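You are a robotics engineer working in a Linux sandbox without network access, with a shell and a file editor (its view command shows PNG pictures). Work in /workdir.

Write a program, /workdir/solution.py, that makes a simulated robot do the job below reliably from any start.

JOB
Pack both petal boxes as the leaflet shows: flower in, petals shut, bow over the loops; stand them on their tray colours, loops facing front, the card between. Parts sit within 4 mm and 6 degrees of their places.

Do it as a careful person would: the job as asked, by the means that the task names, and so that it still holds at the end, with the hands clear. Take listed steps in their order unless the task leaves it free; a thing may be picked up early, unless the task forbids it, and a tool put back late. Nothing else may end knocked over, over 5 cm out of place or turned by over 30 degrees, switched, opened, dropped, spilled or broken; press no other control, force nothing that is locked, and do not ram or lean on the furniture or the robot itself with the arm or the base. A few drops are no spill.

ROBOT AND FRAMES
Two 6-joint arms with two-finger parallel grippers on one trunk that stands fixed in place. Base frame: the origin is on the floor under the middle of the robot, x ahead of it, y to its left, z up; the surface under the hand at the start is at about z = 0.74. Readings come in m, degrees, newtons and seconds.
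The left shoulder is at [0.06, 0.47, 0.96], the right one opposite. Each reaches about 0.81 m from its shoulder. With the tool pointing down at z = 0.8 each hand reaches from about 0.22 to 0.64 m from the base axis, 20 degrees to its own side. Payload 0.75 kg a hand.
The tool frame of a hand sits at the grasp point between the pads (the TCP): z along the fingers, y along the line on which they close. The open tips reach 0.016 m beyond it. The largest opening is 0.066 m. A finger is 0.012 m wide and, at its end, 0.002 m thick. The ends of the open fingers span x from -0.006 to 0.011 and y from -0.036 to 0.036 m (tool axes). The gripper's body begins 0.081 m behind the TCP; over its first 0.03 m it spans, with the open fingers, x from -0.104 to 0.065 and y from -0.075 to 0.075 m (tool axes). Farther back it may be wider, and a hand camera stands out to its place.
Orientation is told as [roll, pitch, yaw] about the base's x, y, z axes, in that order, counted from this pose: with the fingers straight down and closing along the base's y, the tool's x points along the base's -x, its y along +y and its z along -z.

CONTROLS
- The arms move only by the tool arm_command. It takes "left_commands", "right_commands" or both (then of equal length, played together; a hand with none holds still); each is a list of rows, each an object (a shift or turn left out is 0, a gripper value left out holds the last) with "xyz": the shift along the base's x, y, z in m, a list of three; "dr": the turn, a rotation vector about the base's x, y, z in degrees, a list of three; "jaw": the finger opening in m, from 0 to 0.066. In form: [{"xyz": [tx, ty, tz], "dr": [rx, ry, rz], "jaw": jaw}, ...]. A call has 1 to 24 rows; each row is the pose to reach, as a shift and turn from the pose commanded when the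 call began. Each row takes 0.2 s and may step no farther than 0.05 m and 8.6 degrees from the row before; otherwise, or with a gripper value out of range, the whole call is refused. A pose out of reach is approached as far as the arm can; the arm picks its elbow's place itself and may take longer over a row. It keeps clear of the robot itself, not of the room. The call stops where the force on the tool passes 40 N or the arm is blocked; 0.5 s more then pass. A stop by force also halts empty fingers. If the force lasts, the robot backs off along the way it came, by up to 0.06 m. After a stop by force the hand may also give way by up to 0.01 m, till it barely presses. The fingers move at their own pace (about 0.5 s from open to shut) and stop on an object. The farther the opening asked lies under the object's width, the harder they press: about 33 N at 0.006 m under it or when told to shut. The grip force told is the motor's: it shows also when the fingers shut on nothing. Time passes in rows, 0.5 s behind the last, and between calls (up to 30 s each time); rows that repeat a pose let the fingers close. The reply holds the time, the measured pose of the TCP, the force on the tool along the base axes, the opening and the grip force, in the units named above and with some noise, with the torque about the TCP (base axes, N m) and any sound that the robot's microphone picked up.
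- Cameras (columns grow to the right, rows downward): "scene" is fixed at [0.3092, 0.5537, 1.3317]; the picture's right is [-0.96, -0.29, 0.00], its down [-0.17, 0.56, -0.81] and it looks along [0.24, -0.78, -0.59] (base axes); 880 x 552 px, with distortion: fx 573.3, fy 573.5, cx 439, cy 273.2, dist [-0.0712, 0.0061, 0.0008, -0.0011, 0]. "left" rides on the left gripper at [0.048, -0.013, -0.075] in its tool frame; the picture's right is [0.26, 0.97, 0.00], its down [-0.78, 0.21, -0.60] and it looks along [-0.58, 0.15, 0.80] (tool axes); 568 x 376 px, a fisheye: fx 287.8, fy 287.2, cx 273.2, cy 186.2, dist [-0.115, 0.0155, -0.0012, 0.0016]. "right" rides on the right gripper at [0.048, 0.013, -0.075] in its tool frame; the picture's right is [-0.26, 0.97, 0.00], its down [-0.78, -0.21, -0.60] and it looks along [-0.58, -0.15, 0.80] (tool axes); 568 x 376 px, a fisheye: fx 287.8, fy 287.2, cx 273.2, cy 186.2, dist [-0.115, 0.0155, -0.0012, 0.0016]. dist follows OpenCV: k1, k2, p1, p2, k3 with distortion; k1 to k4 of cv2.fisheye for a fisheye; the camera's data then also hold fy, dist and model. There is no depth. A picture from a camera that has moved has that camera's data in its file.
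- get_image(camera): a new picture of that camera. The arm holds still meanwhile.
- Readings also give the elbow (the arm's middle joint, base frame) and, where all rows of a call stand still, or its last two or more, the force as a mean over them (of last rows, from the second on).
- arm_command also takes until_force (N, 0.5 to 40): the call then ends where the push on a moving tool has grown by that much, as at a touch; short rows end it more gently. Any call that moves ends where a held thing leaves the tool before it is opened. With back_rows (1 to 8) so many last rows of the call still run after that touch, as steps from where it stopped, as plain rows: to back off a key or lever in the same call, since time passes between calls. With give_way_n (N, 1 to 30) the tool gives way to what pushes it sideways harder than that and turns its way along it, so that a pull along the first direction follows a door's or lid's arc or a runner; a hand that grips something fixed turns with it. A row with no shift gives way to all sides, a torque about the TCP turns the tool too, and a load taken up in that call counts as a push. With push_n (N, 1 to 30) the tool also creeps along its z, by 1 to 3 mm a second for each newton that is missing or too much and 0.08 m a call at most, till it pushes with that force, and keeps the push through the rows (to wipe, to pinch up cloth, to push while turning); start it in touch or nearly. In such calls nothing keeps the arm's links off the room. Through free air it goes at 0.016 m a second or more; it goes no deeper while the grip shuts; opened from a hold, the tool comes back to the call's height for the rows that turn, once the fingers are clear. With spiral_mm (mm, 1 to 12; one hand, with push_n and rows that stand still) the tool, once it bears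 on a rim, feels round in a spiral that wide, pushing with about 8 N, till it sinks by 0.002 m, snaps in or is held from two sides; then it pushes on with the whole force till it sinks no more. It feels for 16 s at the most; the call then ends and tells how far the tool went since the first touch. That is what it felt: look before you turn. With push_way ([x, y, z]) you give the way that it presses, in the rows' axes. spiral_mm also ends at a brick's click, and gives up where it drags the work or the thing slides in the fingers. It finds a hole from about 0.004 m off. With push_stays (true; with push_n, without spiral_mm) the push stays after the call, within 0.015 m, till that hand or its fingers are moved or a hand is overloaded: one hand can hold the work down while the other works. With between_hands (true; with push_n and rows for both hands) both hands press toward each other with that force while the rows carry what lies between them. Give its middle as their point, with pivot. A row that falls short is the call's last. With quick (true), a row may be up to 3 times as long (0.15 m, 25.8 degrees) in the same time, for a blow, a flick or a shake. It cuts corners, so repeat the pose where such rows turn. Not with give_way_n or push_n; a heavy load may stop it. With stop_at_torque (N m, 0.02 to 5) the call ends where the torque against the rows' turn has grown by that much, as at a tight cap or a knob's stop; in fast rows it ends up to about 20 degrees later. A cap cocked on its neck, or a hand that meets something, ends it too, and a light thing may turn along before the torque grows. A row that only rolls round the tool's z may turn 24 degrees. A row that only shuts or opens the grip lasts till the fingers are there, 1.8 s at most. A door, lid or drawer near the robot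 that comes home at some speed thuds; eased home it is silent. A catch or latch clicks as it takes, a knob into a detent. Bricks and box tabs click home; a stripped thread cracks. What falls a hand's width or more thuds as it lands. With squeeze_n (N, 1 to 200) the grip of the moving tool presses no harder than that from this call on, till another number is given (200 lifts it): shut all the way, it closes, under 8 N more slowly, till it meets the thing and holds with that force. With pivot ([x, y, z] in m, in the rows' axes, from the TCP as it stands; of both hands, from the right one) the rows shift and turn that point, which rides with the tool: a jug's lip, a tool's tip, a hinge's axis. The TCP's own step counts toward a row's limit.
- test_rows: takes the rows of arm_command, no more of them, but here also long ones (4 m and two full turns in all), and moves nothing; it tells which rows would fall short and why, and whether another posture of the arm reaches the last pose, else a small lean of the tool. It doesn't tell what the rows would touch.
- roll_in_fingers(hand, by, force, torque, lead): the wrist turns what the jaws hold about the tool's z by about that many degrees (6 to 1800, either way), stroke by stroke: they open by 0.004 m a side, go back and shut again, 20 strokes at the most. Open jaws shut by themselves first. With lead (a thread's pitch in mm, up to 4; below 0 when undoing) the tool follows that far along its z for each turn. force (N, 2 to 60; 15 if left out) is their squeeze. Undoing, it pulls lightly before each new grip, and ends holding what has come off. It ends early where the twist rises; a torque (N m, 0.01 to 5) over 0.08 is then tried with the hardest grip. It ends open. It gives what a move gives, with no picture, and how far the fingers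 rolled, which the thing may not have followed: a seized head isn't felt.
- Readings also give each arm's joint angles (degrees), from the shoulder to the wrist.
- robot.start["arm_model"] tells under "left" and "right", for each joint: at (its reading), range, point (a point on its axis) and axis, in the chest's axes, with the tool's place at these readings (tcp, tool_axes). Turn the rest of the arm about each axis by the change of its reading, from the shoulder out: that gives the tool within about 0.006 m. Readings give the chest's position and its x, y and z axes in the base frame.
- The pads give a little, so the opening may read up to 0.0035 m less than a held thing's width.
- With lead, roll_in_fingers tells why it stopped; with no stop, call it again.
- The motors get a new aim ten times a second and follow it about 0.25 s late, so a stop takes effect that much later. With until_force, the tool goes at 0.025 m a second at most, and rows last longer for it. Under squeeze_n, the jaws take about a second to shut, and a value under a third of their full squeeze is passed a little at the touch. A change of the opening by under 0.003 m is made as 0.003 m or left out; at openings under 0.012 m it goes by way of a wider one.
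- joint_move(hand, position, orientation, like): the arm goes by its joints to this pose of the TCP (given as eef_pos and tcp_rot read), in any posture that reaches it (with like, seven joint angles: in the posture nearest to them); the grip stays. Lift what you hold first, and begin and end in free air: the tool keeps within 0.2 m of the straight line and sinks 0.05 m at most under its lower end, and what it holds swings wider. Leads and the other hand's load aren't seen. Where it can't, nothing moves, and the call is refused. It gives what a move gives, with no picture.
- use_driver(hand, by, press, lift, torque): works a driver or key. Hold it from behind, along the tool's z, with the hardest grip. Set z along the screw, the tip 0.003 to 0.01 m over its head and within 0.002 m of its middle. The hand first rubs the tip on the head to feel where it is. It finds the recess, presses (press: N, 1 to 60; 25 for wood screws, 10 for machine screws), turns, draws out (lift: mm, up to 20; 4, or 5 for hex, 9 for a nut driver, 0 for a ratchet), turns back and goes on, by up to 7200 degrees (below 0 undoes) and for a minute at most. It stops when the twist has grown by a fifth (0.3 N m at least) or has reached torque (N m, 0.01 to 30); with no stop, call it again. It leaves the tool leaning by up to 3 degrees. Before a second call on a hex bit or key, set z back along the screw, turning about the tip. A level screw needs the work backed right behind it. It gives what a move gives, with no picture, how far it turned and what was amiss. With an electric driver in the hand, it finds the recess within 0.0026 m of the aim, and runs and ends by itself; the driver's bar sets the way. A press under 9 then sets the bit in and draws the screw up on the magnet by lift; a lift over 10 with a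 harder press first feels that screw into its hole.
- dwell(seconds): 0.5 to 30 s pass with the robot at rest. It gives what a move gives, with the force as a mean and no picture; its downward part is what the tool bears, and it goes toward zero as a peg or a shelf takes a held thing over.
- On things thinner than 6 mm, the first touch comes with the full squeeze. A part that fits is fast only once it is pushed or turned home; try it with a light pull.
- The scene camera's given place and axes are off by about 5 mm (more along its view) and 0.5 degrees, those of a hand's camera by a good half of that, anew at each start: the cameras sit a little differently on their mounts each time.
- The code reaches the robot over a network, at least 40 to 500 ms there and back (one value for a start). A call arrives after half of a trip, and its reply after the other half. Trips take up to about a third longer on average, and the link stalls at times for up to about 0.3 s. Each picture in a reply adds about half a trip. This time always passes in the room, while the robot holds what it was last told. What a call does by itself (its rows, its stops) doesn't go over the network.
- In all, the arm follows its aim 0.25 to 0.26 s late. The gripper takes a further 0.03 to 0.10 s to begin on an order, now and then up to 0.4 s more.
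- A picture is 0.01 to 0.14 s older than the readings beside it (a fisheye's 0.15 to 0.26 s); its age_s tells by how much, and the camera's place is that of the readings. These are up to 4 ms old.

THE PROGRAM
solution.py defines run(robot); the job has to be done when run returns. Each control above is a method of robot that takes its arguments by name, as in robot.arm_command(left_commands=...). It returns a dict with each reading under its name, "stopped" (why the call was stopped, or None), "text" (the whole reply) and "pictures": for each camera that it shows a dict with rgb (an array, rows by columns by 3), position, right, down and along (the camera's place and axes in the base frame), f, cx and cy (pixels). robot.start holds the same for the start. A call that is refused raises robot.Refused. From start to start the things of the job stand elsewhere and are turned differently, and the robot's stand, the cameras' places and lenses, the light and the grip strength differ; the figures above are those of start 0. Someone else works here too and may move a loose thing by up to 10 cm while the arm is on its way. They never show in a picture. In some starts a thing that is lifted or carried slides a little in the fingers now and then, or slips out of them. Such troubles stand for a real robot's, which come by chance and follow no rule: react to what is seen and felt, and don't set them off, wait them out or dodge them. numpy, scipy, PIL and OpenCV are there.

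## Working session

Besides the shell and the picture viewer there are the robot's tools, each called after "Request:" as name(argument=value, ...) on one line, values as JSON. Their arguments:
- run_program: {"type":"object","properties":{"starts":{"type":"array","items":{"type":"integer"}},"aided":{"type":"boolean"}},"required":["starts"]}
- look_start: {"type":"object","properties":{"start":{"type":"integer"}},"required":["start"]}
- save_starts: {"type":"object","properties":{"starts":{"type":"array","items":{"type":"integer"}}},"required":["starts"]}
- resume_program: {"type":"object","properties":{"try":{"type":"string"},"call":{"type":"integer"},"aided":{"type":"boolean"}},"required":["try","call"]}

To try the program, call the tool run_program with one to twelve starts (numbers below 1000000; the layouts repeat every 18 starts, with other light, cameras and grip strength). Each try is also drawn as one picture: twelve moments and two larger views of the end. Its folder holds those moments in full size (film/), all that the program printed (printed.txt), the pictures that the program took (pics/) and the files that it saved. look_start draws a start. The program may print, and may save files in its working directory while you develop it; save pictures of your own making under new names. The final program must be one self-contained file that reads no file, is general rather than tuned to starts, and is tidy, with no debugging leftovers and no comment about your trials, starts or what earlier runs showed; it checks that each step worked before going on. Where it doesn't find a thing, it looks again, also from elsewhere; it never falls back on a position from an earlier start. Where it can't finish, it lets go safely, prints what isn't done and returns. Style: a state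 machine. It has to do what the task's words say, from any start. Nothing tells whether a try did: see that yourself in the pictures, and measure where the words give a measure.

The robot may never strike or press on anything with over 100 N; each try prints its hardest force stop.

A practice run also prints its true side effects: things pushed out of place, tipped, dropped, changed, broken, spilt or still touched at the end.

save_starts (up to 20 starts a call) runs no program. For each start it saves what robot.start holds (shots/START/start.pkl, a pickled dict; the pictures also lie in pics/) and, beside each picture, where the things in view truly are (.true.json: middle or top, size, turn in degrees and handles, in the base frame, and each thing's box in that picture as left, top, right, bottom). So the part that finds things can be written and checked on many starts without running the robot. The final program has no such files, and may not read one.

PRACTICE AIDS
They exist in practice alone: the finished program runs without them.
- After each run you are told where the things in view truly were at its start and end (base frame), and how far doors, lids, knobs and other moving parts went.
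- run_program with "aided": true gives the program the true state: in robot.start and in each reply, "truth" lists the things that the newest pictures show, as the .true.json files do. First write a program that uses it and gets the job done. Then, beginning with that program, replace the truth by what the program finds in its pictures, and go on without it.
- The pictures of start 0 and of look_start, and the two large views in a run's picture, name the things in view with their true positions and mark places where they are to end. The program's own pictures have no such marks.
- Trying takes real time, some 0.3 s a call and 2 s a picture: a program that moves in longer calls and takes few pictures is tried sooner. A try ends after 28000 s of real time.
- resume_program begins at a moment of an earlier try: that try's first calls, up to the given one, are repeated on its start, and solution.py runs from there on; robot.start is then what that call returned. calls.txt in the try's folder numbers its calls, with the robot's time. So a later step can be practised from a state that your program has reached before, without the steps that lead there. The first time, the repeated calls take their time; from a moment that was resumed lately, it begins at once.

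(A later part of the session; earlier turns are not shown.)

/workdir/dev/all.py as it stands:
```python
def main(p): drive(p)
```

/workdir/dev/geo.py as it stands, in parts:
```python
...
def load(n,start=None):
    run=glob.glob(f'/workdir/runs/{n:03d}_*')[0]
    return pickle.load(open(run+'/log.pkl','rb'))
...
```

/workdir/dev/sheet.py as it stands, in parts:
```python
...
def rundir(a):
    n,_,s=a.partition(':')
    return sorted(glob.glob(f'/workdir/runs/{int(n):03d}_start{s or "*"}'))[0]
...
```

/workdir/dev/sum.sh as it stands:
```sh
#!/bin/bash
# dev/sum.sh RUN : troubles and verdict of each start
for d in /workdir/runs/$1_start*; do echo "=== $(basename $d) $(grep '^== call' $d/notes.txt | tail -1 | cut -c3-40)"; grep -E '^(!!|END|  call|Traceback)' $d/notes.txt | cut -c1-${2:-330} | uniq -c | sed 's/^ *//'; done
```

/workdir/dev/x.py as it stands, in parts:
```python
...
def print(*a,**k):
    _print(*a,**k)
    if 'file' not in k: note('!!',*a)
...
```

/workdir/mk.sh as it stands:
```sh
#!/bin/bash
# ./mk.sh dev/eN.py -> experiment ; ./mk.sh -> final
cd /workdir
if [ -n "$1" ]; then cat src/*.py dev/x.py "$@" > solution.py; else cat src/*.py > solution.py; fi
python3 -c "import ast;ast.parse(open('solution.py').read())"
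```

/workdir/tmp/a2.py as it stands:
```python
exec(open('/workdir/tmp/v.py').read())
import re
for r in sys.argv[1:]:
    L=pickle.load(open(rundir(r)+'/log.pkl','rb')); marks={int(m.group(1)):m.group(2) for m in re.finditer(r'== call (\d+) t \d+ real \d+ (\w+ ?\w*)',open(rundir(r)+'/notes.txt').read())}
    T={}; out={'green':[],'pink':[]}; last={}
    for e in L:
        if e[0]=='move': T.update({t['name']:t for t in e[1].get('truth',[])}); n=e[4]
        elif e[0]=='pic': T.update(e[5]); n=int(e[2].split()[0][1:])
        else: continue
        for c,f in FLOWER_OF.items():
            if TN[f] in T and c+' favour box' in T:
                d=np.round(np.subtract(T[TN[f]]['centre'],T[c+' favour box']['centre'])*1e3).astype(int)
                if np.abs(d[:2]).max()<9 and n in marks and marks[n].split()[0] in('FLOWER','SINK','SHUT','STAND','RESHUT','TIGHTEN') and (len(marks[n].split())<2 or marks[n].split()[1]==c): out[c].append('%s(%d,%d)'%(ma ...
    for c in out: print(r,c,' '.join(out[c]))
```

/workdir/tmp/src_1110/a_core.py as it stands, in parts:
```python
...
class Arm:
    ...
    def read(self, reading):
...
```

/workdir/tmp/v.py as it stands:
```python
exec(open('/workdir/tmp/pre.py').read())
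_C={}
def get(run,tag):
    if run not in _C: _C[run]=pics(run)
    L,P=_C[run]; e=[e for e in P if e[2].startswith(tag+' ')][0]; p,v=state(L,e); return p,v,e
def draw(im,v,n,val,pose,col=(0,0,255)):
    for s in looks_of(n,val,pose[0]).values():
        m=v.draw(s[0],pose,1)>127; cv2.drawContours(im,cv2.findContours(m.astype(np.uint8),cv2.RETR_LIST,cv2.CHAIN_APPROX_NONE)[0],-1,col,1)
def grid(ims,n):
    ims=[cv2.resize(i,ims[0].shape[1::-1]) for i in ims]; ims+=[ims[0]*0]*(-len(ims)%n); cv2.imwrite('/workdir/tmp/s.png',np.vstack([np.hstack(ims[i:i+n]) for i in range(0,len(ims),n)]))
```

```bash
cd /workdir; cut -c1-220 runs/057_start114/notes.txt; python3 tmp/a8.py 57:114
```

```text
  c234 r pink box: fit 91 sight 98 sur 1 [334.4 -89.6 759.7  89.6   0.6  -0.5  71.8  79.1  71.5  65.8] true [335 -88 756] yaw -90.0 tilt 0.0 [70.3, 66.1, 70.6, 79.1]
  c242 r pink box: fit 90 sight 96 sur 4 [332.7 -89.6 749.8  90.    0.   -0.2  13.5  32.6  22.6  11.6] true [335 -87 750] yaw -90.0 tilt 0.0 [21.7, 9.8, 13.3, 32.4]
  c242 r pink box: fit 91 sight 96 sur 9 [332.9 -89.5 751.   89.8   0.1  -0.2  13.8  32.6  22.2  11.2] true [335 -87 750] yaw -90.0 tilt 0.0 [21.7, 9.8, 13.3, 32.4]
  c242 r pink box: fit 16 sight 94 sur 0 [332.3 -89.6 755.1  90.4   0.2   0.   54.7  52.5  53.8  55. ] true [335 -87 750] yaw -90.0 tilt 0.0 [21.7, 9.8, 13.3, 32.4]
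== call 242 t 490 real 28 SINK pink -> SHUT
  c245 r pink box: fit 92 sight 95 sur 0 [332.9 -89.4 751.1  89.6   0.2  -0.3  13.8  32.8  22.   10.6] true [335 -87 750] yaw -90.0 tilt 0.0 [21.7, 9.8, 13.3, 32.4]
  c248 l green box: fit 94 sight 80 sur 0 [334.6  89.3 747.4 -90.3  -0.1  -0.    6.4  19.1  17.   11.4] true [332  91 746] yaw -90.0 tilt 0.0 [3.4, 18.4, 17.4, 11.8]
  G c261 t526 g [6.  5.2] true [0.9, 5.8, 0.8, 5.4] yaw -87.0 -86.7 tray [0.334, 0.002] -90.0 hand [336.8  93.6 784.2] card 0 fl [0. 0.]
  G c263 t528 p [5.  5.5] true [0.5, 5.4, 1.3, 5.8] yaw -94.0 85.0 tray [0.334, 0.002] -90.0 hand [330.3 -94.  784. ] card 0 fl [-1. -2.]
== call 264 t 532 real 87 SHUT  -> BOW
END tray [0.334, 0.002] -90 | g [0, 1] z6 yaw -87 tilt 0 [0.9, 5.8, 0.8, 5.4] fl [0, 0] z16 t0 bow [-311, 55] z0 y-89 t0 | p [0, 0] z6 yaw 86 tilt 0 [1.3, 5.8, 0.5, 5.4] fl [2, -1] z11 t0 bow [199, 195] z0 y-90 t0 | card
57:114
  243  g b(-1,-1,6) f(0,0,16) [18 12 17  3] p b(2,1,10) f(-2,-1,10) [10 32 13 22]  
  249  g b(-1,-1,6) f(0,0,16) [15  7 17  3] p b(1,1,6) f(-1,-1,11) [ 6 14  8 14]  5
  250  g b(-1,-1,6) f(0,0,16) [16  5 18  3] p b(1,1,6) f(-1,-1,11) [ 8 14  8 14]  
  251  g b(-1,-1,6) f(0,0,16) [15  6 18  3] p b(1,1,6) f(-1,-1,11) [ 7 14  8 14]  
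  252  g b(-1,-1,6) f(0,0,16) [12 10 18  3] p b(1,1,6) f(-1,-1,11) [ 7 15  8 14]  
  254  g b(-1,-1,7) f(1,0,15) [ 0  0 21  0] p b(-1,1,7) f(-1,-1,10) [ 0  0  7 14] jaw 3
  255  g b(0,-2,7) f(0,0,15) [ 0  0 22  0] p b(-1,1,7) f(-1,-1,10) [ 0  0  6 16] jaw 20
  256  g b(1,0,7) f(0,0,15) [0 0 0 0] p b(0,0,7) f(-1,-2,10) [0 0 0 0]  
  258  g b(1,0,6) f(0,0,16) [6 5 1 1] p b(0,0,6) f(-1,-2,11) [6 5 0 1] jaw 
```

```bash
cd /workdir; ./mk.sh dev/all.py
```

```text
(no output)
```

Request:
run_program(starts=[115,118,116,122,124,125], aided=true)

```text
start 115: the program ran to its end; ended at 689 s after 408 calls; force stops 0; side effects: none; picture: runs/058_start115/film.png
truly, at the start (base frame, m): wooden favour tray middle [0.502, -0.042, 0.749], turned -91.0 degrees; green favour box middle [0.397, 0.125, 0.74], turned -49.0 degrees; yellow wax rose middle [0.494, 0.175, 0.755], turned -58.0 degrees; ribbon bow middle [0.323, 0.31, 0.746], turned -149.0 degrees; pink favour box middle [0.311, -0.132, 0.74], turned 62.0 degrees; purple wax peony middle [0.399, -0.394, 0.75], turned 167.0 degrees; ribbon bow middle [0.406, -0.037, 0.746], turned 106.0 degrees; greeting card middle [0.491, -0.292, 0.773], turned -113.0 degrees; green box front loop petal middle [0.36, 0.167, 0.757], turned to 72.1 degrees (shut 0.0, open 70.0); green box left petal middle [0.435, 0.158, 0.752], turned to 72.2 degrees (shut 0.0, open 70.0); green box right petal middle [0.36, 0.091, 0.752], turned to 72.2 degrees (shut 0.0, open 70.0); green box back loop petal middle [0.435, 0.082, 0.757], turned to 72.1 degrees (shut 0.0, open 70.0); pink box right petal middle [0.355, -0.156, 0.752], turned to 72.2 degrees (shut 0.0, open 70.0); pink box back loop petal middle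 [0.338, -0.082, 0.757], turned to 72.1 degrees (shut 0.0, open 70.0); pink box front loop petal middle [0.284, -0.182, 0.757], turned to 72.1 degrees (shut 0.0, open 70.0); pink box left petal middle [0.266, -0.108, 0.752], turned to 72.2 degrees (shut 0.0, open 70.0)
truly, at the end (base frame, m): wooden favour tray middle [0.335, -0.003, 0.749], turned -92.0 degrees; green favour box middle [0.338, 0.087, 0.746], turned -178.0 degrees; yellow wax rose middle [0.338, 0.086, 0.762], turned -175.0 degrees; ribbon bow middle [0.337, 0.087, 0.81], turned 2.0 degrees; pink favour box middle [0.332, -0.093, 0.746], turned 174.0 degrees; purple wax peony middle [0.331, -0.092, 0.757], turned -136.0 degrees; ribbon bow middle [0.333, -0.093, 0.81], turned 174.0 degrees; greeting card middle [0.335, -0.002, 0.771], turned -91.0 degrees; pink wax tablet middle [0.439, 0.575, 0.785], turned -90.0 degrees; tablet holder middle [0.399, 0.615, 0.75], turned -90.0 degrees; blue wax tablet middle [0.439, 0.655, 0.785], turned -90.0 degrees; card holder middle [0.491, -0.292, 0.75], turned -113.0 degrees; pink box left petal middle [0.329, -0.119, 0.772], turned to 4.7 degrees (shut 0.0, open 70.0); green box right petal middle [0.337, 0.113, 0.772], turned to 4.3 degrees (shut 0.0, open 70.0); pink box back loop petal middle [0.311, -0.091, 0.779], turned to -0.0 degrees (shut 0.0, open 70.0); pink box front loop petal middle [0.353, -0.095, 0.779], turned to -0.0 degrees (shut 0.0, open 70.0)
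truly, parts that move: green box front loop petal turns from 0 (shut) to 70 (open) degrees: 72.1 at the start, -0 to 72.1 on the way, -0 at the end; green box left petal turns from 0 (shut) to 70 (open) degrees: 72.2 at the start, -0 to 84 on the way, 5.5 at the end; green box right petal turns from 0 (shut) to 70 (open) degrees: 72.2 at the start, -0 to 84 on the way, 4.3 at the end; green box back loop petal turns from 0 (shut) to 70 (open) degrees: 72.1 at the start, -0 to 72.1 on the way, -0 at the end; pink box right petal turns from 0 (shut) to 70 (open) degrees: 72.2 at the start, -0 to 84 on the way, 5.2 at the end; pink box back loop petal turns from 0 (shut) to 70 (open) degrees: 72.1 at the start, -0 to 72.1 on the way, -0 at the end; pink box front loop petal turns from 0 (shut) to 70 (open) degrees: 72.1 at the start, -0 to 72.1 on the way, -0 at the end; pink box left petal turns from 0 (shut) to 70 (open) degrees: 72.2 at the start, -0 to 73.3 on the way, 4.7 at the end

start 118: the program ran to its end; ended at 737 s after 390 calls; force stops 0; side effects: none; picture: runs/058_start118/film.png
truly, at the start (base frame, m): wooden favour tray middle [0.572, -0.06, 0.749], turned -103.0 degrees; green favour box middle [0.41, 0.061, 0.74], turned -173.0 degrees; yellow wax rose middle [0.477, 0.335, 0.755], turned -32.0 degrees; ribbon bow middle [0.602, 0.183, 0.746], turned -80.0 degrees; pink favour box middle [0.413, -0.065, 0.74], turned -145.0 degrees; purple wax peony middle [0.31, -0.331, 0.75], turned 143.0 degrees; ribbon bow middle [0.44, -0.406, 0.746], turned 143.0 degrees; greeting card middle [0.652, -0.321, 0.773], turned -62.0 degrees; pink box back loop petal middle [0.366, -0.098, 0.757], turned to 72.1 degrees (shut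 0.0, open 70.0); pink box left petal middle [0.442, -0.107, 0.752], turned to 72.2 degrees (shut 0.0, open 70.0); green box back loop petal middle [0.354, 0.054, 0.757], turned to 72.1 degrees (shut 0.0, open 70.0); pink box right petal middle [0.384, -0.024, 0.752], turned to 72.2 degrees (shut 0.0, open 70.0); pink box front loop petal middle [0.46, -0.033, 0.757], turned to 72.1 degrees (shut 0.0, open 70.0); green box left petal middle [0.416, 0.011, 0.752], turned to 72.2 degrees (shut 0.0, open 70.0); green box right petal middle [0.404, 0.111, 0.752], turned to 72.2 degrees (shut 0.0, open 70.0); green box front loop petal middle [0.466, 0.068, 0.757], turned to 72.1 degrees (shut 0.0, open 70.0)
truly, at the end (base frame, m): wooden favour tray middle [0.334, -0.004, 0.749], turned -89.0 degrees; green favour box middle [0.333, 0.086, 0.746], turned 4.0 degrees; yellow wax rose middle [0.334, 0.084, 0.762], turned -85.0 degrees; ribbon bow middle [0.332, 0.086, 0.81], turned -176.0 degrees; pink favour box middle [0.336, -0.094, 0.746], turned -3.0 degrees; ribbon bow middle [0.335, -0.093, 0.81], turned -3.0 degrees; greeting card middle [0.633, -0.333, 0.761], turned -61.0 degrees; brass finial middle [0.289, 0.58, 0.755], turned -90.0 degrees; green wax tablet middle [0.409, 0.575, 0.785], turned -90.0 degrees; yellow wax tablet middle [0.409, 0.655, 0.785], turned -90.0 degrees; pink wax tablet middle [0.489, 0.575, 0.785], turned -90.0 degrees; tablet holder middle [0.449, 0.615, 0.75], turned -90.0 degrees; blue wax tablet middle [0.489, 0.655, 0.785], turned -90.0 degrees; pink box right petal middle [0.334, -0.121, 0.772], turned to 5.3 degrees (shut 0.0, open 70.0); green box left petal middle [0.331, 0.113, 0.772], turned to 6.1 degrees (shut 0.0,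 open 70.0); pink box front loop petal middle [0.314, -0.093, 0.779], turned to -0.0 degrees (shut 0.0, open 70.0)
truly, parts that move: pink box back loop petal turns from 0 (shut) to 70 (open) degrees: 72.1 at the start, -0 to 72.1 on the way, -0 at the end; pink box left petal turns from 0 (shut) to 70 (open) degrees: 72.2 at the start, -0 to 84 on the way, 4.4 at the end; green box back loop petal turns from 0 (shut) to 70 (open) degrees: 72.1 at the start, -0 to 72.1 on the way, -0 at the end; pink box right petal turns from 0 (shut) to 70 (open) degrees: 72.2 at the start, -0 to 72.7 on the way, 5.3 at the end; pink box front loop petal turns from 0 (shut) to 70 (open) degrees: 72.1 at the start, -0 to 72.1 on the way, -0 at the end; green box left petal turns from 0 (shut) to 70 (open) degrees: 72.2 at the start, -0 to 72.7 on the way, 6.1 at the end; green box right petal turns from 0 (shut) to 70 (open) degrees: 72.2 at the start, -0 to 84 on the way, 5.7 at the end; green box front loop petal turns from 0 (shut) to 70 (open) degrees: 72.1 at the start, -0 to 72.1 on the way, -0 at the end
CARD: the card cannot be carried to its goal
CARD: the card is not where it was
CARD: no grip takes the card where it is to go
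CARD: no grip takes the card where it is to go
CARD: no grip takes the card where it is to go

start 116: the program ran to its end; ended at 820 s after 552 calls; force stops 0; side effects: none; picture: runs/058_start116/film.png
truly, at the start (base frame, m): wooden favour tray middle [0.557, -0.061, 0.749], turned -94.0 degrees; green favour box middle [0.348, -0.223, 0.74], turned -24.0 degrees; yellow wax rose middle [0.252, 0.259, 0.755], turned 107.0 degrees; ribbon bow middle [0.402, 0.106, 0.746], turned -96.0 degrees; pink favour box middle [0.381, -0.369, 0.74], turned 23.0 degrees; purple wax peony middle [0.434, -0.157, 0.75], turned 55.0 degrees; ribbon bow middle [0.367, -0.046, 0.746], turned -70.0 degrees; greeting card middle [0.52, -0.277, 0.773], turned -76.0 degrees; green box front loop petal middle [0.296, -0.2, 0.757], turned to 72.1 degrees (shut 0.0, open 70.0); green box left petal middle [0.368, -0.177, 0.752], turned to 72.2 degrees (shut 0.0, open 70.0); green box back loop petal middle [0.4, -0.245, 0.757], turned to 72.1 degrees (shut 0.0, open 70.0); green box right petal middle [0.328, -0.269, 0.752], turned to 72.2 degrees (shut 0.0, open 70.0); pink box left petal middle [0.361, -0.323, 0.752], turned to 72.2 degrees (shut 0.0, open 70.0); pink box back loop petal middle [0.433, -0.347, 0.757], turned to 72.1 degrees (shut 0.0, open 70.0); pink box front loop petal middle [0.329, -0.392, 0.757], turned to 72.1 degrees (shut 0.0, open 70.0); card holder middle [0.52, -0.277, 0.75], turned -76.0 degrees
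truly, at the end (base frame, m): wooden favour tray middle [0.333, -0.007, 0.749], turned -89.0 degrees; green favour box middle [0.332, 0.083, 0.746], turned -175.0 degrees; yellow wax rose middle [0.331, 0.084, 0.762], turned 25.0 degrees; ribbon bow middle [0.331, 0.083, 0.81], turned -175.0 degrees; pink favour box middle [0.334, -0.096, 0.746], turned 177.0 degrees; purple wax peony middle [0.334, -0.095, 0.757], turned 172.0 degrees; ribbon bow middle [0.333, -0.096, 0.81], turned -3.0 degrees; greeting card middle [0.333, -0.006, 0.771], turned -88.0 degrees; brass finial middle [0.289, 0.53, 0.755], turned -90.0 degrees; green wax tablet middle [0.409, 0.525, 0.785], turned -90.0 degrees; yellow wax tablet middle [0.409, 0.605, 0.785], turned -90.0 degrees; pink wax tablet middle [0.489, 0.525, 0.785], turned -90.0 degrees; tablet holder middle [0.449, 0.565, 0.75], turned -90.0 degrees; blue wax tablet middle [0.489, 0.605, 0.785], turned -90.0 degrees; card holder middle [0.52, -0.277, 0.75], turned -77.0 degrees; pink box left petal middle [0.332, -0.123, 0.772], turned to 5.2 degrees (shut 0.0, open 70.0)
truly, parts that move: green box front loop petal turns from 0 (shut) to 70 (open) degrees: 72.1 at the start, -0 to 72.4 on the way, -0 at the end; green box left petal turns from 0 (shut) to 70 (open) degrees: 72.2 at the start, -0 to 84 on the way, 4.5 at the end; green box back loop petal turns from 0 (shut) to 70 (open) degrees: 72.1 at the start, -0 to 72.2 on the way, -0 at the end; green box right petal turns from 0 (shut) to 70 (open) degrees: 72.2 at the start, -0 to 84 on the way, 5.2 at the end; pink box left petal turns from 0 (shut) to 70 (open) degrees: 72.2 at the start, -0 to 72.7 on the way, 5.2 at the end; pink box back loop petal turns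 from 0 (shut) to 70 (open) degrees: 72.1 at the start, -0 to 72.1 on the way, -0 at the end; pink box front loop petal turns from 0 (shut) to 70 (open) degrees: 72.1 at the start, -0 to 72.1 on the way, -0 at the end; pink box right petal turns from 0 (shut) to 70 (open) degrees: 72.2 at the start, -0 to 84 on the way, 4.5 at the end
CLEAR: the grip on the green box is 4 mm wide

start 122: the program ran to its end; ended at 650 s after 451 calls; force stops 0; side effects: none; picture: runs/058_start122/film.png
truly, at the start (base frame, m): wooden favour tray middle [0.481, -0.052, 0.749], turned -82.0 degrees; green favour box middle [0.44, 0.149, 0.74], turned 31.0 degrees; yellow wax rose middle [0.611, 0.179, 0.755], turned 26.0 degrees; ribbon bow middle [0.244, 0.182, 0.746], turned -108.0 degrees; pink favour box middle [0.288, -0.013, 0.74], turned -28.0 degrees; purple wax peony middle [0.301, -0.204, 0.75], turned 71.0 degrees; ribbon bow middle [0.357, -0.4, 0.746], turned -147.0 degrees; greeting card middle [0.521, -0.344, 0.773], turned -87.0 degrees; green box front loop petal middle [0.392, 0.12, 0.757], turned to 72.1 degrees (shut 0.0, open 70.0); pink box left petal middle [0.311, 0.032, 0.752], turned to 72.2 degrees (shut 0.0, open 70.0); green box left petal middle [0.414, 0.192, 0.752], turned to 72.2 degrees (shut 0.0, open 70.0); green box right petal middle [0.467, 0.106, 0.752], turned to 72.2 degrees (shut 0.0, open 70.0); pink box front loop petal middle [0.237, 0.013, 0.757], turned to 72.1 degrees (shut 0.0, open 70.0); pink box back loop petal middle [0.338, -0.039, 0.757], turned to 72.1 degrees (shut 0.0, open 70.0); green box back loop petal middle [0.489, 0.179, 0.757], turned to 72.1 degrees (shut 0.0, open 70.0); pink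 box right petal middle [0.264, -0.057, 0.752], turned to 72.2 degrees (shut 0.0, open 70.0)
truly, at the end (base frame, m): wooden favour tray middle [0.336, -0.006, 0.749], turned -91.0 degrees; green favour box middle [0.337, 0.084, 0.746], turned -177.0 degrees; yellow wax rose middle [0.338, 0.085, 0.762], turned -27.0 degrees; ribbon bow middle [0.336, 0.084, 0.81], turned -177.0 degrees; pink favour box middle [0.334, -0.096, 0.746], turned 175.0 degrees; purple wax peony middle [0.334, -0.095, 0.757], turned 125.0 degrees; ribbon bow middle [0.333, -0.096, 0.81], turned -5.0 degrees; greeting card middle [0.336, -0.005, 0.771], turned -90.0 degrees; green wax tablet middle [0.359, 0.575, 0.785], turned -90.0 degrees; brass finial middle [0.239, 0.58, 0.755], turned -90.0 degrees; pink wax tablet middle [0.439, 0.575, 0.785], turned -90.0 degrees; yellow wax tablet middle [0.359, 0.655, 0.785], turned -90.0 degrees; tablet holder middle [0.399, 0.615, 0.75], turned -90.0 degrees; blue wax tablet middle [0.439, 0.655, 0.785], turned -90.0 degrees; card holder middle [0.519, -0.344, 0.75], turned -88.0 degrees; pink box left petal middle [0.332, -0.123, 0.772], turned to 5.1 degrees (shut 0.0, open 70.0)
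truly, parts that move: green box front loop petal turns from 0 (shut) to 70 (open) degrees: 72.1 at the start, -0 to 75.6 on the way, -0 at the end; pink box left petal turns from 0 (shut) to 70 (open) degrees: 72.2 at the start, -0 to 75.3 on the way, 5.1 at the end; green box left petal turns from 0 (shut) to 70 (open) degrees: 72.2 at the start, -0 to 84 on the way, 4.8 at the end; green box right petal turns from 0 (shut) to 70 (open) degrees: 72.2 at the start, -0 to 72.8 on the way, 4.9 at the end; pink box front loop petal turns from 0 (shut) to 70 (open) degrees: 72.1 at the start, -0 to 72.1 on the way, -0 at the end; pink box back loop petal turns from 0 (shut) to 70 (open) degrees: 72.1 at the start, -0 to 72.1 on the way, -0 at the end; green box back loop petal turns from 0 (shut) to 70 (open) degrees: 72.1 at the start, -0 to 72.1 on the way, -0 at the end; pink box right petal turns from 0 (shut) to 70 (open) degrees: 72.2 at the start, -0 to 84 on the way, 4.7 at the end

start 124: the program ran to its end; ended at 655 s after 433 calls; force stops 0; side effects: none; picture: runs/058_start124/film.png
truly, at the start (base frame, m): wooden favour tray middle [0.584, 0.024, 0.749], turned -82.0 degrees; green favour box middle [0.381, 0.165, 0.74], turned 133.0 degrees; yellow wax rose middle [0.514, 0.226, 0.755], turned 72.0 degrees; ribbon bow middle [0.434, -0.061, 0.746], turned 64.0 degrees; pink favour box middle [0.374, -0.146, 0.74], turned 173.0 degrees; purple wax peony middle [0.516, -0.251, 0.75], turned 112.0 degrees; ribbon bow middle [0.291, -0.192, 0.746], turned -21.0 degrees; greeting card middle [0.661, -0.297, 0.773], turned -116.0 degrees; pink box back loop petal middle [0.318, -0.139, 0.757], turned to 72.1 degrees (shut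 0.0, open 70.0); green box back loop petal middle [0.343, 0.207, 0.757], turned to 72.1 degrees (shut 0.0, open 70.0); green box right petal middle [0.418, 0.199, 0.752], turned to 72.2 degrees (shut 0.0, open 70.0); green box front loop petal middle [0.419, 0.123, 0.757], turned to 72.1 degrees (shut 0.0, open 70.0); green box left petal middle [0.344, 0.131, 0.752], turned to 72.2 degrees (shut 0.0, open 70.0); pink box left petal middle [0.367, -0.196, 0.752], turned to 72.2 degrees (shut 0.0, open 70.0); pink box right petal middle [0.38, -0.096, 0.752], turned to 72.2 degrees (shut 0.0, open 70.0); pink box front loop petal middle [0.43, -0.153, 0.757], turned to 72.1 degrees (shut 0.0, open 70.0)
truly, at the end (base frame, m): wooden favour tray middle [0.333, 0.002, 0.749], turned -87.0 degrees; green favour box middle [0.329, 0.092, 0.746], turned 7.0 degrees; yellow wax rose middle [0.33, 0.09, 0.762], turned 20.0 degrees; ribbon bow middle [0.33, 0.092, 0.81], turned 7.0 degrees; pink favour box middle [0.337, -0.088, 0.746], turned -1.0 degrees; purple wax peony middle [0.338, -0.087, 0.757], turned -162.0 degrees; ribbon bow middle [0.336, -0.088, 0.81], turned 179.0 degrees; greeting card middle [0.333, 0.002, 0.771], turned -86.0 degrees; green wax tablet middle [0.409, 0.575, 0.785], turned -90.0 degrees; yellow wax tablet middle [0.409, 0.655, 0.785], turned -90.0 degrees; pink wax tablet middle [0.489, 0.575, 0.785], turned -90.0 degrees; tablet holder middle [0.449, 0.615, 0.75], turned -90.0 degrees; green box left petal middle [0.326, 0.118, 0.772], turned to 4.8 degrees (shut 0.0, open 70.0); pink box right petal middle [0.337, -0.115, 0.772], turned to 5.6 degrees (shut 0.0, open 70.0); green box front loop petal middle [0.308, 0.089, 0.779], turned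 to -0.0 degrees (shut 0.0, open 70.0); green box back loop petal middle [0.351, 0.094, 0.779], turned to -0.0 degrees (shut 0.0, open 70.0)
truly, parts that move: pink box back loop petal turns from 0 (shut) to 70 (open) degrees: 72.1 at the start, -0 to 72.1 on the way, -0 at the end; green box back loop petal turns from 0 (shut) to 70 (open) degrees: 72.1 at the start, -0 to 72.1 on the way, -0 at the end; green box right petal turns from 0 (shut) to 70 (open) degrees: 72.2 at the start, -0 to 84 on the way, 5 at the end; green box front loop petal turns from 0 (shut) to 70 (open) degrees: 72.1 at the start, -0 to 72.1 on the way, -0 at the end; green box left petal turns from 0 (shut) to 70 (open) degrees: 72.2 at the start, -0 to 72.7 on the way, 4.8 at the end; pink box left petal turns from 0 (shut) to 70 (open) degrees: 72.2 at the start, -0 to 84 on the way, 5.2 at the end; pink box right petal turns from 0 (shut) to 70 (open) degrees: 72.2 at the start, -0 to 73.3 on the way, 5.6 at the end; pink box front loop petal turns from 0 (shut) to 70 (open) degrees: 72.1 at the start, -0 to 72.1 on the way, -0 at the end

start 125: the program ran to its end; ended at 633 s after 425 calls; force stops 0; side effects: none; picture: runs/058_start125/film.png
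truly, at the start (base frame, m): wooden favour tray middle [0.494, -0.04, 0.749], turned -93.0 degrees; green favour box middle [0.397, 0.31, 0.74], turned -55.0 degrees; yellow wax rose middle [0.435, 0.189, 0.755], turned 39.0 degrees; ribbon bow middle [0.388, 0.012, 0.746], turned -163.0 degrees; pink favour box middle [0.36, -0.087, 0.74], turned 119.0 degrees; purple wax peony middle [0.344, -0.256, 0.75], turned -165.0 degrees; ribbon bow middle [0.363, -0.183, 0.746], turned -111.0 degrees; greeting card middle [0.49, -0.323, 0.773], turned -98.0 degrees; pink box front loop petal middle [0.387, -0.137, 0.757], turned to 72.1 degrees (shut 0.0, open 70.0); pink box left petal middle [0.316, -0.111, 0.752], turned to 72.2 degrees (shut 0.0, open 70.0); pink box right petal middle [0.404, -0.063, 0.752], turned to 72.2 degrees (shut 0.0, open 70.0); card holder middle [0.489, -0.323, 0.75], turned -98.0 degrees; pink box back loop petal middle [0.333, -0.037, 0.757], turned to 72.1 degrees (shut 0.0, open 70.0); green box back loop petal middle [0.43, 0.264, 0.757], turned to 72.1 degrees (shut 0.0, open 70.0); green box right petal middle [0.356, 0.281, 0.752], turned to 72.2 degrees (shut 0.0, open 70.0); green box front loop petal middle [0.365, 0.357, 0.757], turned to 72.1 degrees (shut 0.0, open 70.0)
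truly, at the end (base frame, m): wooden favour tray middle [0.333, -0.001, 0.749], turned -90.0 degrees; green favour box middle [0.332, 0.089, 0.746], turned -176.0 degrees; yellow wax rose middle [0.333, 0.088, 0.762], turned -15.0 degrees; ribbon bow middle [0.331, 0.089, 0.81], turned 4.0 degrees; pink favour box middle [0.333, -0.091, 0.746], turned 176.0 degrees; ribbon bow middle [0.334, -0.091, 0.81], turned -4.0 degrees; greeting card middle [0.332, 0.0, 0.771], turned -89.0 degrees; green wax tablet middle [0.359, 0.575, 0.785], turned -90.0 degrees; pink wax tablet middle [0.439, 0.575, 0.785], turned -90.0 degrees; tablet holder middle [0.399, 0.615, 0.75], turned -90.0 degrees; blue wax tablet middle [0.439, 0.655, 0.785], turned -90.0 degrees; card holder middle [0.489, -0.323, 0.75], turned -98.0 degrees; pink box left petal middle [0.331, -0.117, 0.772], turned to 4.9 degrees (shut 0.0, open 70.0); green box right petal middle [0.33, 0.116, 0.772], turned to 5.1 degrees (shut 0.0, open 70.0); pink box back loop petal middle [0.312, -0.09, 0.779], turned to -0.0 degrees (shut 0.0, open 70.0); pink box front loop petal middle [0.354, -0.092, 0.779], turned to -0.0 degrees (shut 0.0, open 70.0)
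truly, parts that move: pink box front loop petal turns from 0 (shut) to 70 (open) degrees: 72.1 at the start, -0 to 72.1 on the way, -0 at the end; pink box left petal turns from 0 (shut) to 70 (open) degrees: 72.2 at the start, -0 to 84 on the way, 4.9 at the end; pink box right petal turns from 0 (shut) to 70 (open) degrees: 72.2 at the start, -0 to 84 on the way, 4.9 at the end; pink box back loop petal turns from 0 (shut) to 70 (open) degrees: 72.1 at the start, -0 to 72.1 on the way, -0 at the end; green box back loop petal turns from 0 (shut) to 70 (open) degrees: 72.1 at the start, -0 to 72.1 on the way, -0 at the end; green box right petal turns from 0 (shut) to 70 (open) degrees: 72.2 at the start, -0 to 74.1 on the way, 5.1 at the end; green box front loop petal turns from 0 (shut) to 70 (open) degrees: 72.1 at the start, -0 to 72.1 on the way, -0 at the end; green box left petal turns from 0 (shut) to 70 (open) degrees: 72.2 at the start, -0 to 84 on the way, 4.7 at the end
```

```bash
cd /workdir; dev/sum.sh 058 400; python3 tmp/a2.py 58:115 58:118 58:116 58:122 58:124 58:125; python3 tmp/a6.py 058; sed -n '/STAND/,$p' runs/058_start118/notes.txt | cut -c1-200 | head -60
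```

```text
=== 058_start115  call 407 t 689 real 992 FINISH  -> EN
1 END tray [0.335, -0.003] -92 | g [0, 0] z6 yaw 4 tilt 0 [-0.0, 5.5, -0.0, 4.3] fl [1, 0] z16 t0 bow [0, -1] z64 y0 t4 | p [0, 0] z6 yaw -4 tilt 0 [-0.0, 4.7, -0.0, 5.2] fl [-1, -1] z11 t0 bow [0, 1] z64 y0 t3 | card [-1, 0] z31 y1 t0
=== 058_start116  call 551 t 820 real 1200 FINISH  -> E
1 !! CLEAR: the grip on the green box is 4 mm wide
1 END tray [0.333, -0.007] -89 | g [0, 1] z6 yaw 4 tilt 0 [-0.0, 4.5, -0.0, 5.2] fl [-1, -1] z16 t0 bow [0, -1] z64 y0 t3 | p [-1, -1] z6 yaw -4 tilt 0 [-0.0, 5.2, -0.0, 4.5] fl [-1, 0] z11 t0 bow [0, -1] z64 y0 t3 | card [-1, 0] z31 y1 t0
=== 058_start118  call 389 t 735 real 1047 CARD  -> FIN
1 !! CARD: the card cannot be carried to its goal
1 !! CARD: the card is not where it was
3 !! CARD: no grip takes the card where it is to go
1 END tray [0.334, -0.004] -89 | g [0, 1] z6 yaw 3 tilt 0 [-0.0, 6.1, -0.0, 5.7] fl [2, 1] z16 t0 bow [0, -1] z64 y0 t3 | p [0, 0] z6 yaw -4 tilt 0 [-0.0, 4.4, -0.0, 5.3] fl [0, 2] z11 t0 bow [-1, -1] z64 y0 t4 | card [334, 293] z21 y28 t90
=== 058_start122  call 450 t 649 real 936 FINISH  -> EN
1 END tray [0.336, -0.006] -91 | g [0, -1] z6 yaw 4 tilt 0 [-0.0, 4.8, -0.0, 4.9] fl [-1, 1] z16 t0 bow [0, -1] z64 y0 t4 | p [0, 0] z6 yaw -4 tilt 0 [-0.0, 5.1, -0.0, 4.7] fl [-1, 0] z11 t0 bow [0, -1] z64 y0 t4 | card [-1, 0] z31 y1 t0
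=== 058_start124  call 432 t 655 real 957 FINISH  -> EN
1 END tray [0.333, 0.002] -87 | g [0, 1] z6 yaw 4 tilt 0 [-0.0, 4.8, -0.0, 5.0] fl [2, 1] z16 t0 bow [0, 1] z64 y0 t4 | p [0, -1] z6 yaw -4 tilt 0 [-0.0, 5.2, -0.0, 5.6] fl [-1, 1] z11 t0 bow [0, -1] z64 y0 t4 | card [0, 0] z31 y1 t0
=== 058_start125  call 424 t 633 real 916 FINISH  -> EN
1 END tray [0.333, -0.001] -90 | g [0, -1] z6 yaw 4 tilt 0 [-0.0, 4.7, -0.0, 5.1] fl [1, 1] z16 t0 bow [0, -1] z64 y0 t3 | p [0, 0] z6 yaw -4 tilt 0 [-0.0, 4.9, -0.0, 4.9] fl [-1, 0] z11 t0 bow [0, 1] z64 y0 t4 | card [-1, -1] z31 y1 t0
58:115 green FLOWE(1,0) SINK(1,0) SHUT(1,1) STAND(0,-1) TIGHT(0,-1)
58:115 pink FLOWE(0,-1) SINK(1,1) SHUT(1,1) STAND(0,2) TIGHT(-1,1)
58:118 green FLOWE(1,1) SINK(1,1) SHUT(2,1) STAND(1,-2)
58:118 pink FLOWE(0,-2) SINK(1,-1) SHUT(0,-1) STAND(2,0)
58:116 green FLOWE(-1,0) SINK(-1,0) SHUT(0,-1) STAND(0,0) TIGHT(-1,1)
58:116 pink FLOWE(-1,-2) SINK(0,0) SHUT(0,-1) STAND(0,1) TIGHT(0,1)
58:122 green FLOWE(-1,0) SINK(-2,1) SHUT(-1,0) STAND(1,1) TIGHT(1,1)
58:122 pink FLOWE(1,0) SINK(0,0) SHUT(0,0) STAND(0,0) TIGHT(1,1)
58:124 green FLOWE(0,0) SINK(0,0) SHUT(0,0) STAND(0,-1) TIGHT(1,-2)
58:124 pink FLOWE(1,-2) SINK(1,-1) SHUT(1,-1) STAND(0,2) TIGHT(1,1)
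58:125 green FLOWE(0,0) SINK(0,1) SHUT(0,1) STAND(0,0) TIGHT(1,-1)
58:125 pink FLOWE(0,-1) SINK(1,0) SHUT(0,-1) STAND(0,0) TIGHT(0,1)
dwell                        n  154 sum x     0 toward centre     0  rms [0. 0.]
jaw 0.000 sq 1.5             n   26 sum x     2 toward centre     0  rms [0.28 0.39]
jaw 0.000 sq 20              n   26 sum x     0 toward centre     2  rms [0.55 0.48]
jaw 0.000 sq 3               n   16 sum x    -1 toward centre     5  rms [0.56 0.66]
jaw 0.066 sq None            n   26 sum x     0 toward centre     2  rms [0.28 0.39]
move n1                      n   15 sum x     0 toward centre     0  rms [0. 0.]
move n2                      n   83 sum x    -3 toward centre     0  rms [0.19 0.16]
move n2 roll                 n   26 sum x     0 toward centre     0  rms [0. 0.]
move n3 roll                 n   26 sum x    -3 toward centre    -2  rms [0.59 0.62]
move n5                      n   30 sum x     0 toward centre     0  rms [0. 0.]
one                          n  731 sum x     3 toward centre    -4  rms [0.17 0.18]
== call 270 t 524 real 721 BOW pink -> STAND
  c274 r second bow: fit 97 sight 99 sur 1 [334.1 -93.9 804.   87.2  -1.9  -1.4] true [336 -94 811] yaw -93.0 tilt 1.0 
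  c277 l first bow: fit 84 sight 99 sur 0 [334.9  87.4 804.  -85.8  -0.1   0.2] true [334  86 810] yaw -86.0 tilt 0.0 
  G c285 t556 g [4.5 6.9] true [-0.0, 4.8, -0.0, 6.7] yaw 94.0 -85.6 tray [0.335, -0.004] -89.0 hand [334.3  90.4 785.1] card 0 fl [1. 1.]
  G c287 t558 p [7.1 6.7] true [-0.0, 7.7, 0.2, 7.0] yaw -92.0 86.4 tray [0.335, -0.004] -89.0 hand [333.  -98.2 784.8] card 0 fl [ 0. -1.]
  c296 l green box: fit 44 sight 40 sur 1 [  -4.8    0.2  -34.9 -179.9   -0.5   -0.1    0.1    4.2   -0.7    6.8] true [331  88 764] yaw -1.0 tilt 0.0 [-0.0, -0.0, -0.0, -0.0]
  c304 r pink box: fit 50 sight 41 sur 3 [   0.2   -1.1  -41.  -179.9    0.2    0.4   -0.4    7.    -0.3    4.5] true [334 -94 767] yaw 1.0 tilt 1.0 [-0.0, -0.0, -0.0, -0.0]
  G c318 t608 g [5.2 5.2] true [-0.0, 5.2, -0.0, 5.4] yaw 4.0 -175.8 tray [0.335, -0.004] -90.0 hand [340.5  85.  782.4] card 0 fl [ 1. -2.]
  G c320 t610 p None true [-0.0, 3.6, -0.0, 14.3] yaw -5.0 175.8 tray [0.335, -0.004] -90.0 hand [337.  -92.4 790.7] card 0 fl [4. 0.]
  G c334 t629 g [5.7 5.8] true [-0.0, 5.7, -0.0, 6.1] yaw 4.0 -175.7 tray [0.334, -0.004] -89.0 hand [339.8  85.9 784.1] card 0 fl [ 1. -2.]
  G c336 t631 p [5. 4.] true [-0.0, 5.3, -0.0, 4.4] yaw -3.0 175.9 tray [0.334, -0.004] -89.0 hand [337.  -93.4 784.2] card 0 fl [2. 0.]
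== call 337 t 634 real 921 STAND  -> CARD
  c341 r card: fit 98 sight 100 sur 1 [ 650.7 -324.5  748.1  -61.5   -0.     0.1    0. ] true [ 652 -321  773] yaw -62.0 tilt 0.0 
!! CARD: the card cannot be carried to its goal
== call 344 t 652 real 941 CARD  -> RECOVER
== call 356 t 673 real 968 RECOVER  -> SURVEY
== call 357 t 673 real 970 SURVEY  -> CLEAR
== call 357 t 673 real 970 CLEAR  -> FETCH_TRAY
== call 357 t 673 real 970 FETCH_TRAY  -> CARD
  c360 r card: fit 35 sight 100 sur 2 [ 648.5 -324.9  757.5  -61.8   -0.8   -1.     0. ] true [ 633 -333  761] yaw -61.0 tilt 90.0 
!! CARD: the card is not where it was
== call 360 t 681 real 979 CARD  -> RECOVER
== call 365 t 692 real 990 RECOVER  -> SURVEY
== call 378 t 718 real 1026 SURVEY  -> CLEAR
== call 378 t 718 real 1026 CLEAR  -> FETCH_TRAY
== call 378 t 718 real 1026 FETCH_TRAY  -> CARD
!! CARD: no grip takes the card where it is to go
== call 378 t 718 real 1026 CARD  -> RECOVER
== call 383 t 729 real 1036 RECOVER  -> SURVEY
== call 384 t 729 real 1039 SURVEY  -> CLEAR
== call 384 t 729 real 1039 CLEAR  -> FETCH_TRAY
== call 384 t 729 real 1039 FETCH_TRAY  -> CARD
!! CARD: no grip takes the card where it is to go
== call 384 t 729 real 1039 CARD  -> RECOVER
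== call 388 t 735 real 1045 RECOVER  -> SURVEY
== call 389 t 735 real 1047 SURVEY  -> CLEAR
== call 389 t 735 real 1047 CLEAR  -> FETCH_TRAY
== call 389 t 735 real 1047 FETCH_TRAY  -> CARD
!! CARD: no grip takes the card where it is to go
== call 389 t 735 real 1047 CARD  -> FINISH
END tray [0.334, -0.004] -89 | g [0, 1] z6 yaw 3 tilt 0 [-0.0, 6.1, -0.0, 5.7] fl [2, 1] z16 t0 bow [0, -1] z64 y0 t3 | p [0, 0] z6 yaw -4 tilt 0 [-0.0, 4.4, -0.0, 5.3] fl [0, 2] z11 t0 bow [-1, -1] z
```

View /workdir/runs/058_start118/film.png

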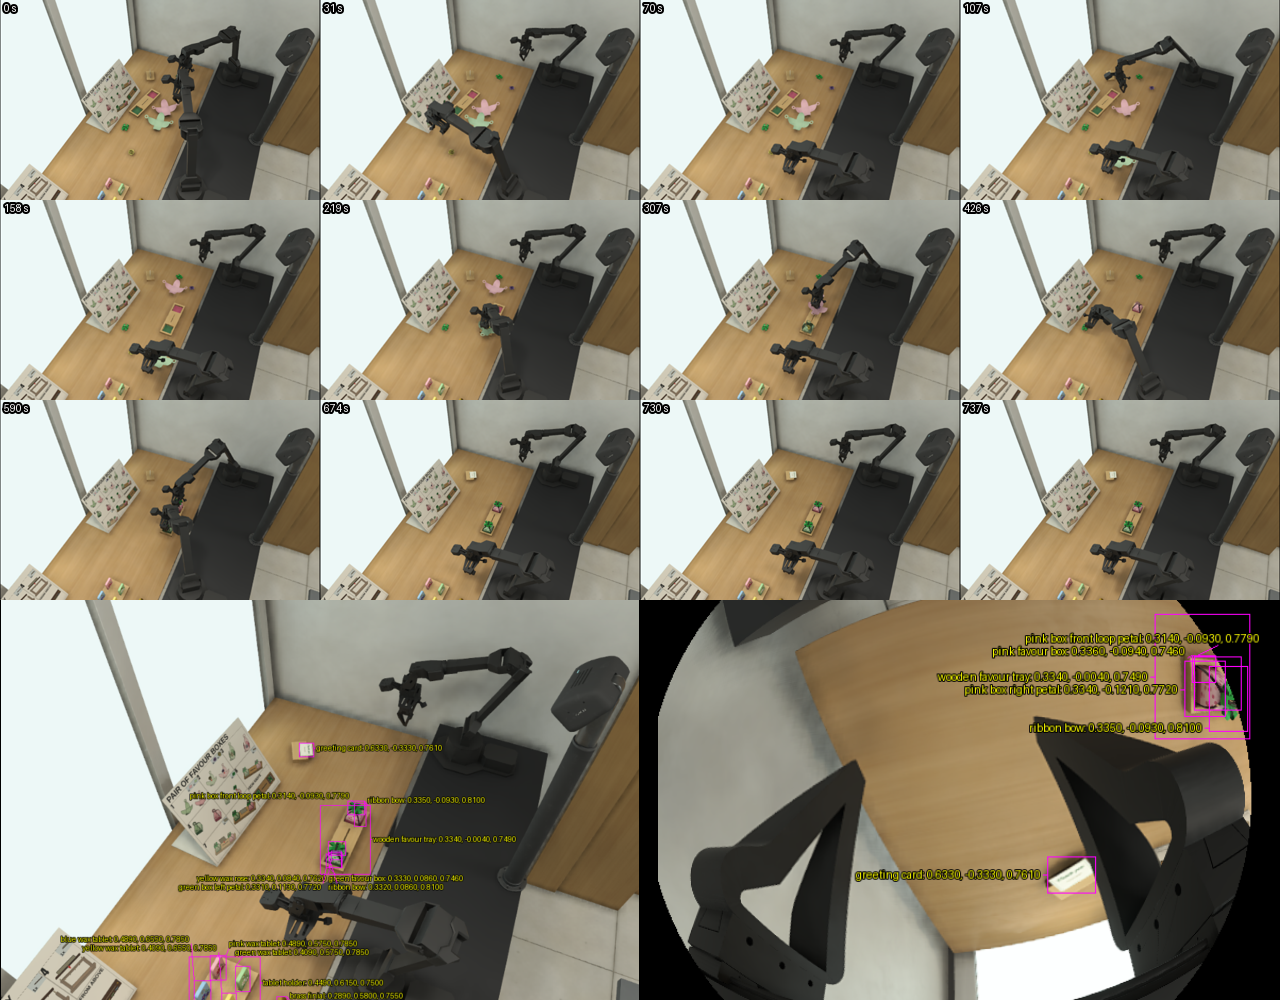

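```bash
cd /workdir; cat tmp/v.py; cat > tmp/b2.py <<'EOF'
exec(open('/workdir/tmp/v.py').read())
L=pickle.load(open(rundir('58:118')+'/log.pkl','rb'))
for e in L:
    if e[0]=='move' and 338<=e[4]<=356:
        r=e[1]; T={t['name']:t for t in r.get('truth',[])}; c=T.get('greeting card',{})
        print(e[4],e[2],np.round(r['right_eef_pos'],4),r['right_tcp_rot'],r['right_joint angles'],r['right_gripper_width'],c.get('centre'),c.get('tilt'))
EOF
python3 tmp/b2.py
```

```text
exec(open('/workdir/tmp/pre.py').read())
_C={}
def get(run,tag):
    if run not in _C: _C[run]=pics(run)
    L,P=_C[run]; e=[e for e in P if e[2].startswith(tag+' ')][0]; p,v=state(L,e); return p,v,e
def draw(im,v,n,val,pose,col=(0,0,255)):
    for s in looks_of(n,val,pose[0]).values():
        m=v.draw(s[0],pose,1)>127; cv2.drawContours(im,cv2.findContours(m.astype(np.uint8),cv2.RETR_LIST,cv2.CHAIN_APPROX_NONE)[0],-1,col,1)
def grid(ims,n):
    ims=[cv2.resize(i,ims[0].shape[1::-1]) for i in ims]; ims+=[ims[0]*0]*(-len(ims)%n); cv2.imwrite('/workdir/tmp/s.png',np.vstack([np.hstack(ims[i:i+n]) for i in range(0,len(ims),n)]))
338 arm_command [ 0.34 -0.09  0.87] [0.4, -1.6, -2.3] [54.5, 28.9, 0.0, 86.2, -1.2, 63.7, 57.2] 0.0657 [0.652, -0.321, 0.773] 0
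339 arm_command [ 0.65 -0.32  0.87] [-4.7, 1.3, 120.7] [14.4, 60.2, 0.0, 28.2, 0.1, 86.8, -106.5] 0.0657 [0.652, -0.321, 0.773] 0
340 dwell [ 0.65 -0.32  0.87] [-4.7, 1.3, 120.8] [14.4, 59.8, 0.0, 28.8, 0.1, 86.5, -106.5] 0.0657 [0.652, -0.321, 0.773] 0
342 arm_command [ 0.65 -0.32  0.82] [-4.1, 1.3, 120.8] [14.4, 62.0, 0.0, 33.6, -0.1, 80.1, -106.4] 0.0452 [0.652, -0.321, 0.773] 0
343 arm_command [ 0.65 -0.32  0.8 ] [-4.4, 1.3, 120.7] [14.7, 64.9, 0.0, 32.2, 0.0, 78.4, -106.1] 0.0243 [0.652, -0.321, 0.773] 0
344 arm_command [ 0.65 -0.32  0.79] [-4.5, 1.3, 120.6] [14.7, 65.2, 0.0, 32.5, 0.0, 77.7, -106.0] 0.0004 [0.654, -0.321, 0.775] 4
345 arm_command [ 0.65 -0.32  0.83] [-4.8, 1.4, 120.6] [14.7, 63.4, 0.0, 28.2, -0.1, 83.4, -106.0] 0.0004 [0.655, -0.321, 0.815] 4
346 arm_command [ 0.65 -0.31  0.83] [-5.1, 1.5, 120.8] [14.7, 62.9, 0.0, 29.9, -0.1, 81.9, -106.2] 0.0004 [0.655, -0.321, 0.812] 4
347 arm_command [ 0.65 -0.31  0.8 ] [-5.2, 1.5, 120.8] [14.7, 64.6, 0.0, 31.9, 0.0, 78.1, -106.2] 0.0004 [0.656, -0.32, 0.785] 3
348 arm_command [ 0.65 -0.32  0.79] [-4.2, 1.2, 120.9] [14.7, 65.7, 0.0, 31.7, 0.0, 78.3, -106.2] 0.0163 [0.65, -0.323, 0.784] 20
349 arm_command [ 0.65 -0.32  0.82] [-4.0, 1.2, 120.9] [14.7, 63.7, 0.0, 30.1, 0.0, 82.0, -106.3] 0.0163 [0.651, -0.323, 0.784] 15
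350 arm_command [ 0.65 -0.32  0.86] [-4.1, 1.2, 120.6] [14.6, 62.1, 0.0, 25.4, 0.0, 88.2, -106.1] 0.0661 [0.633, -0.333, 0.761] 90
351 arm_command [ 0.65 -0.32  0.86] [-4.1, 1.2, 120.6] [14.6, 62.1, 0.0, 25.3, -0.1, 88.3, -106.1] 0.0661 [0.633, -0.333, 0.761] 90
352 arm_command [ 0.65 -0.32  0.86] [-4.2, 1.2, 120.6] [14.6, 62.1, 0.0, 25.3, -0.1, 88.3, -106.1] 0.0661 [0.633, -0.333, 0.761] 90
353 arm_command [ 0.65 -0.32  0.86] [-4.3, 1.2, 120.6] [14.6, 62.0, 0.0, 25.2, -0.1, 88.3, -106.1] 0.0661 [0.633, -0.333, 0.761] 90
354 arm_command [ 0.65 -0.32  0.86] [-4.4, 1.3, 120.5] [14.6, 61.8, 0.0, 25.6, -0.1, 87.9, -106.0] 0.0661 [0.633, -0.333, 0.761] 90
355 arm_command [ 0.65 -0.32  0.86] [-4.4, 1.3, 120.5] [14.6, 61.8, 0.0, 25.6, -0.1, 87.9, -106.0] 0.0661 [0.633, -0.333, 0.761] 90
356 arm_command [ 0.28 -0.45  0.96] [-1.0, -1.9, 2.3] [6.1, -24.6, 0.0, 133.3, -1.2, 69.5, 4.2] 0.0661 [0.633, -0.333, 0.761] 90
```

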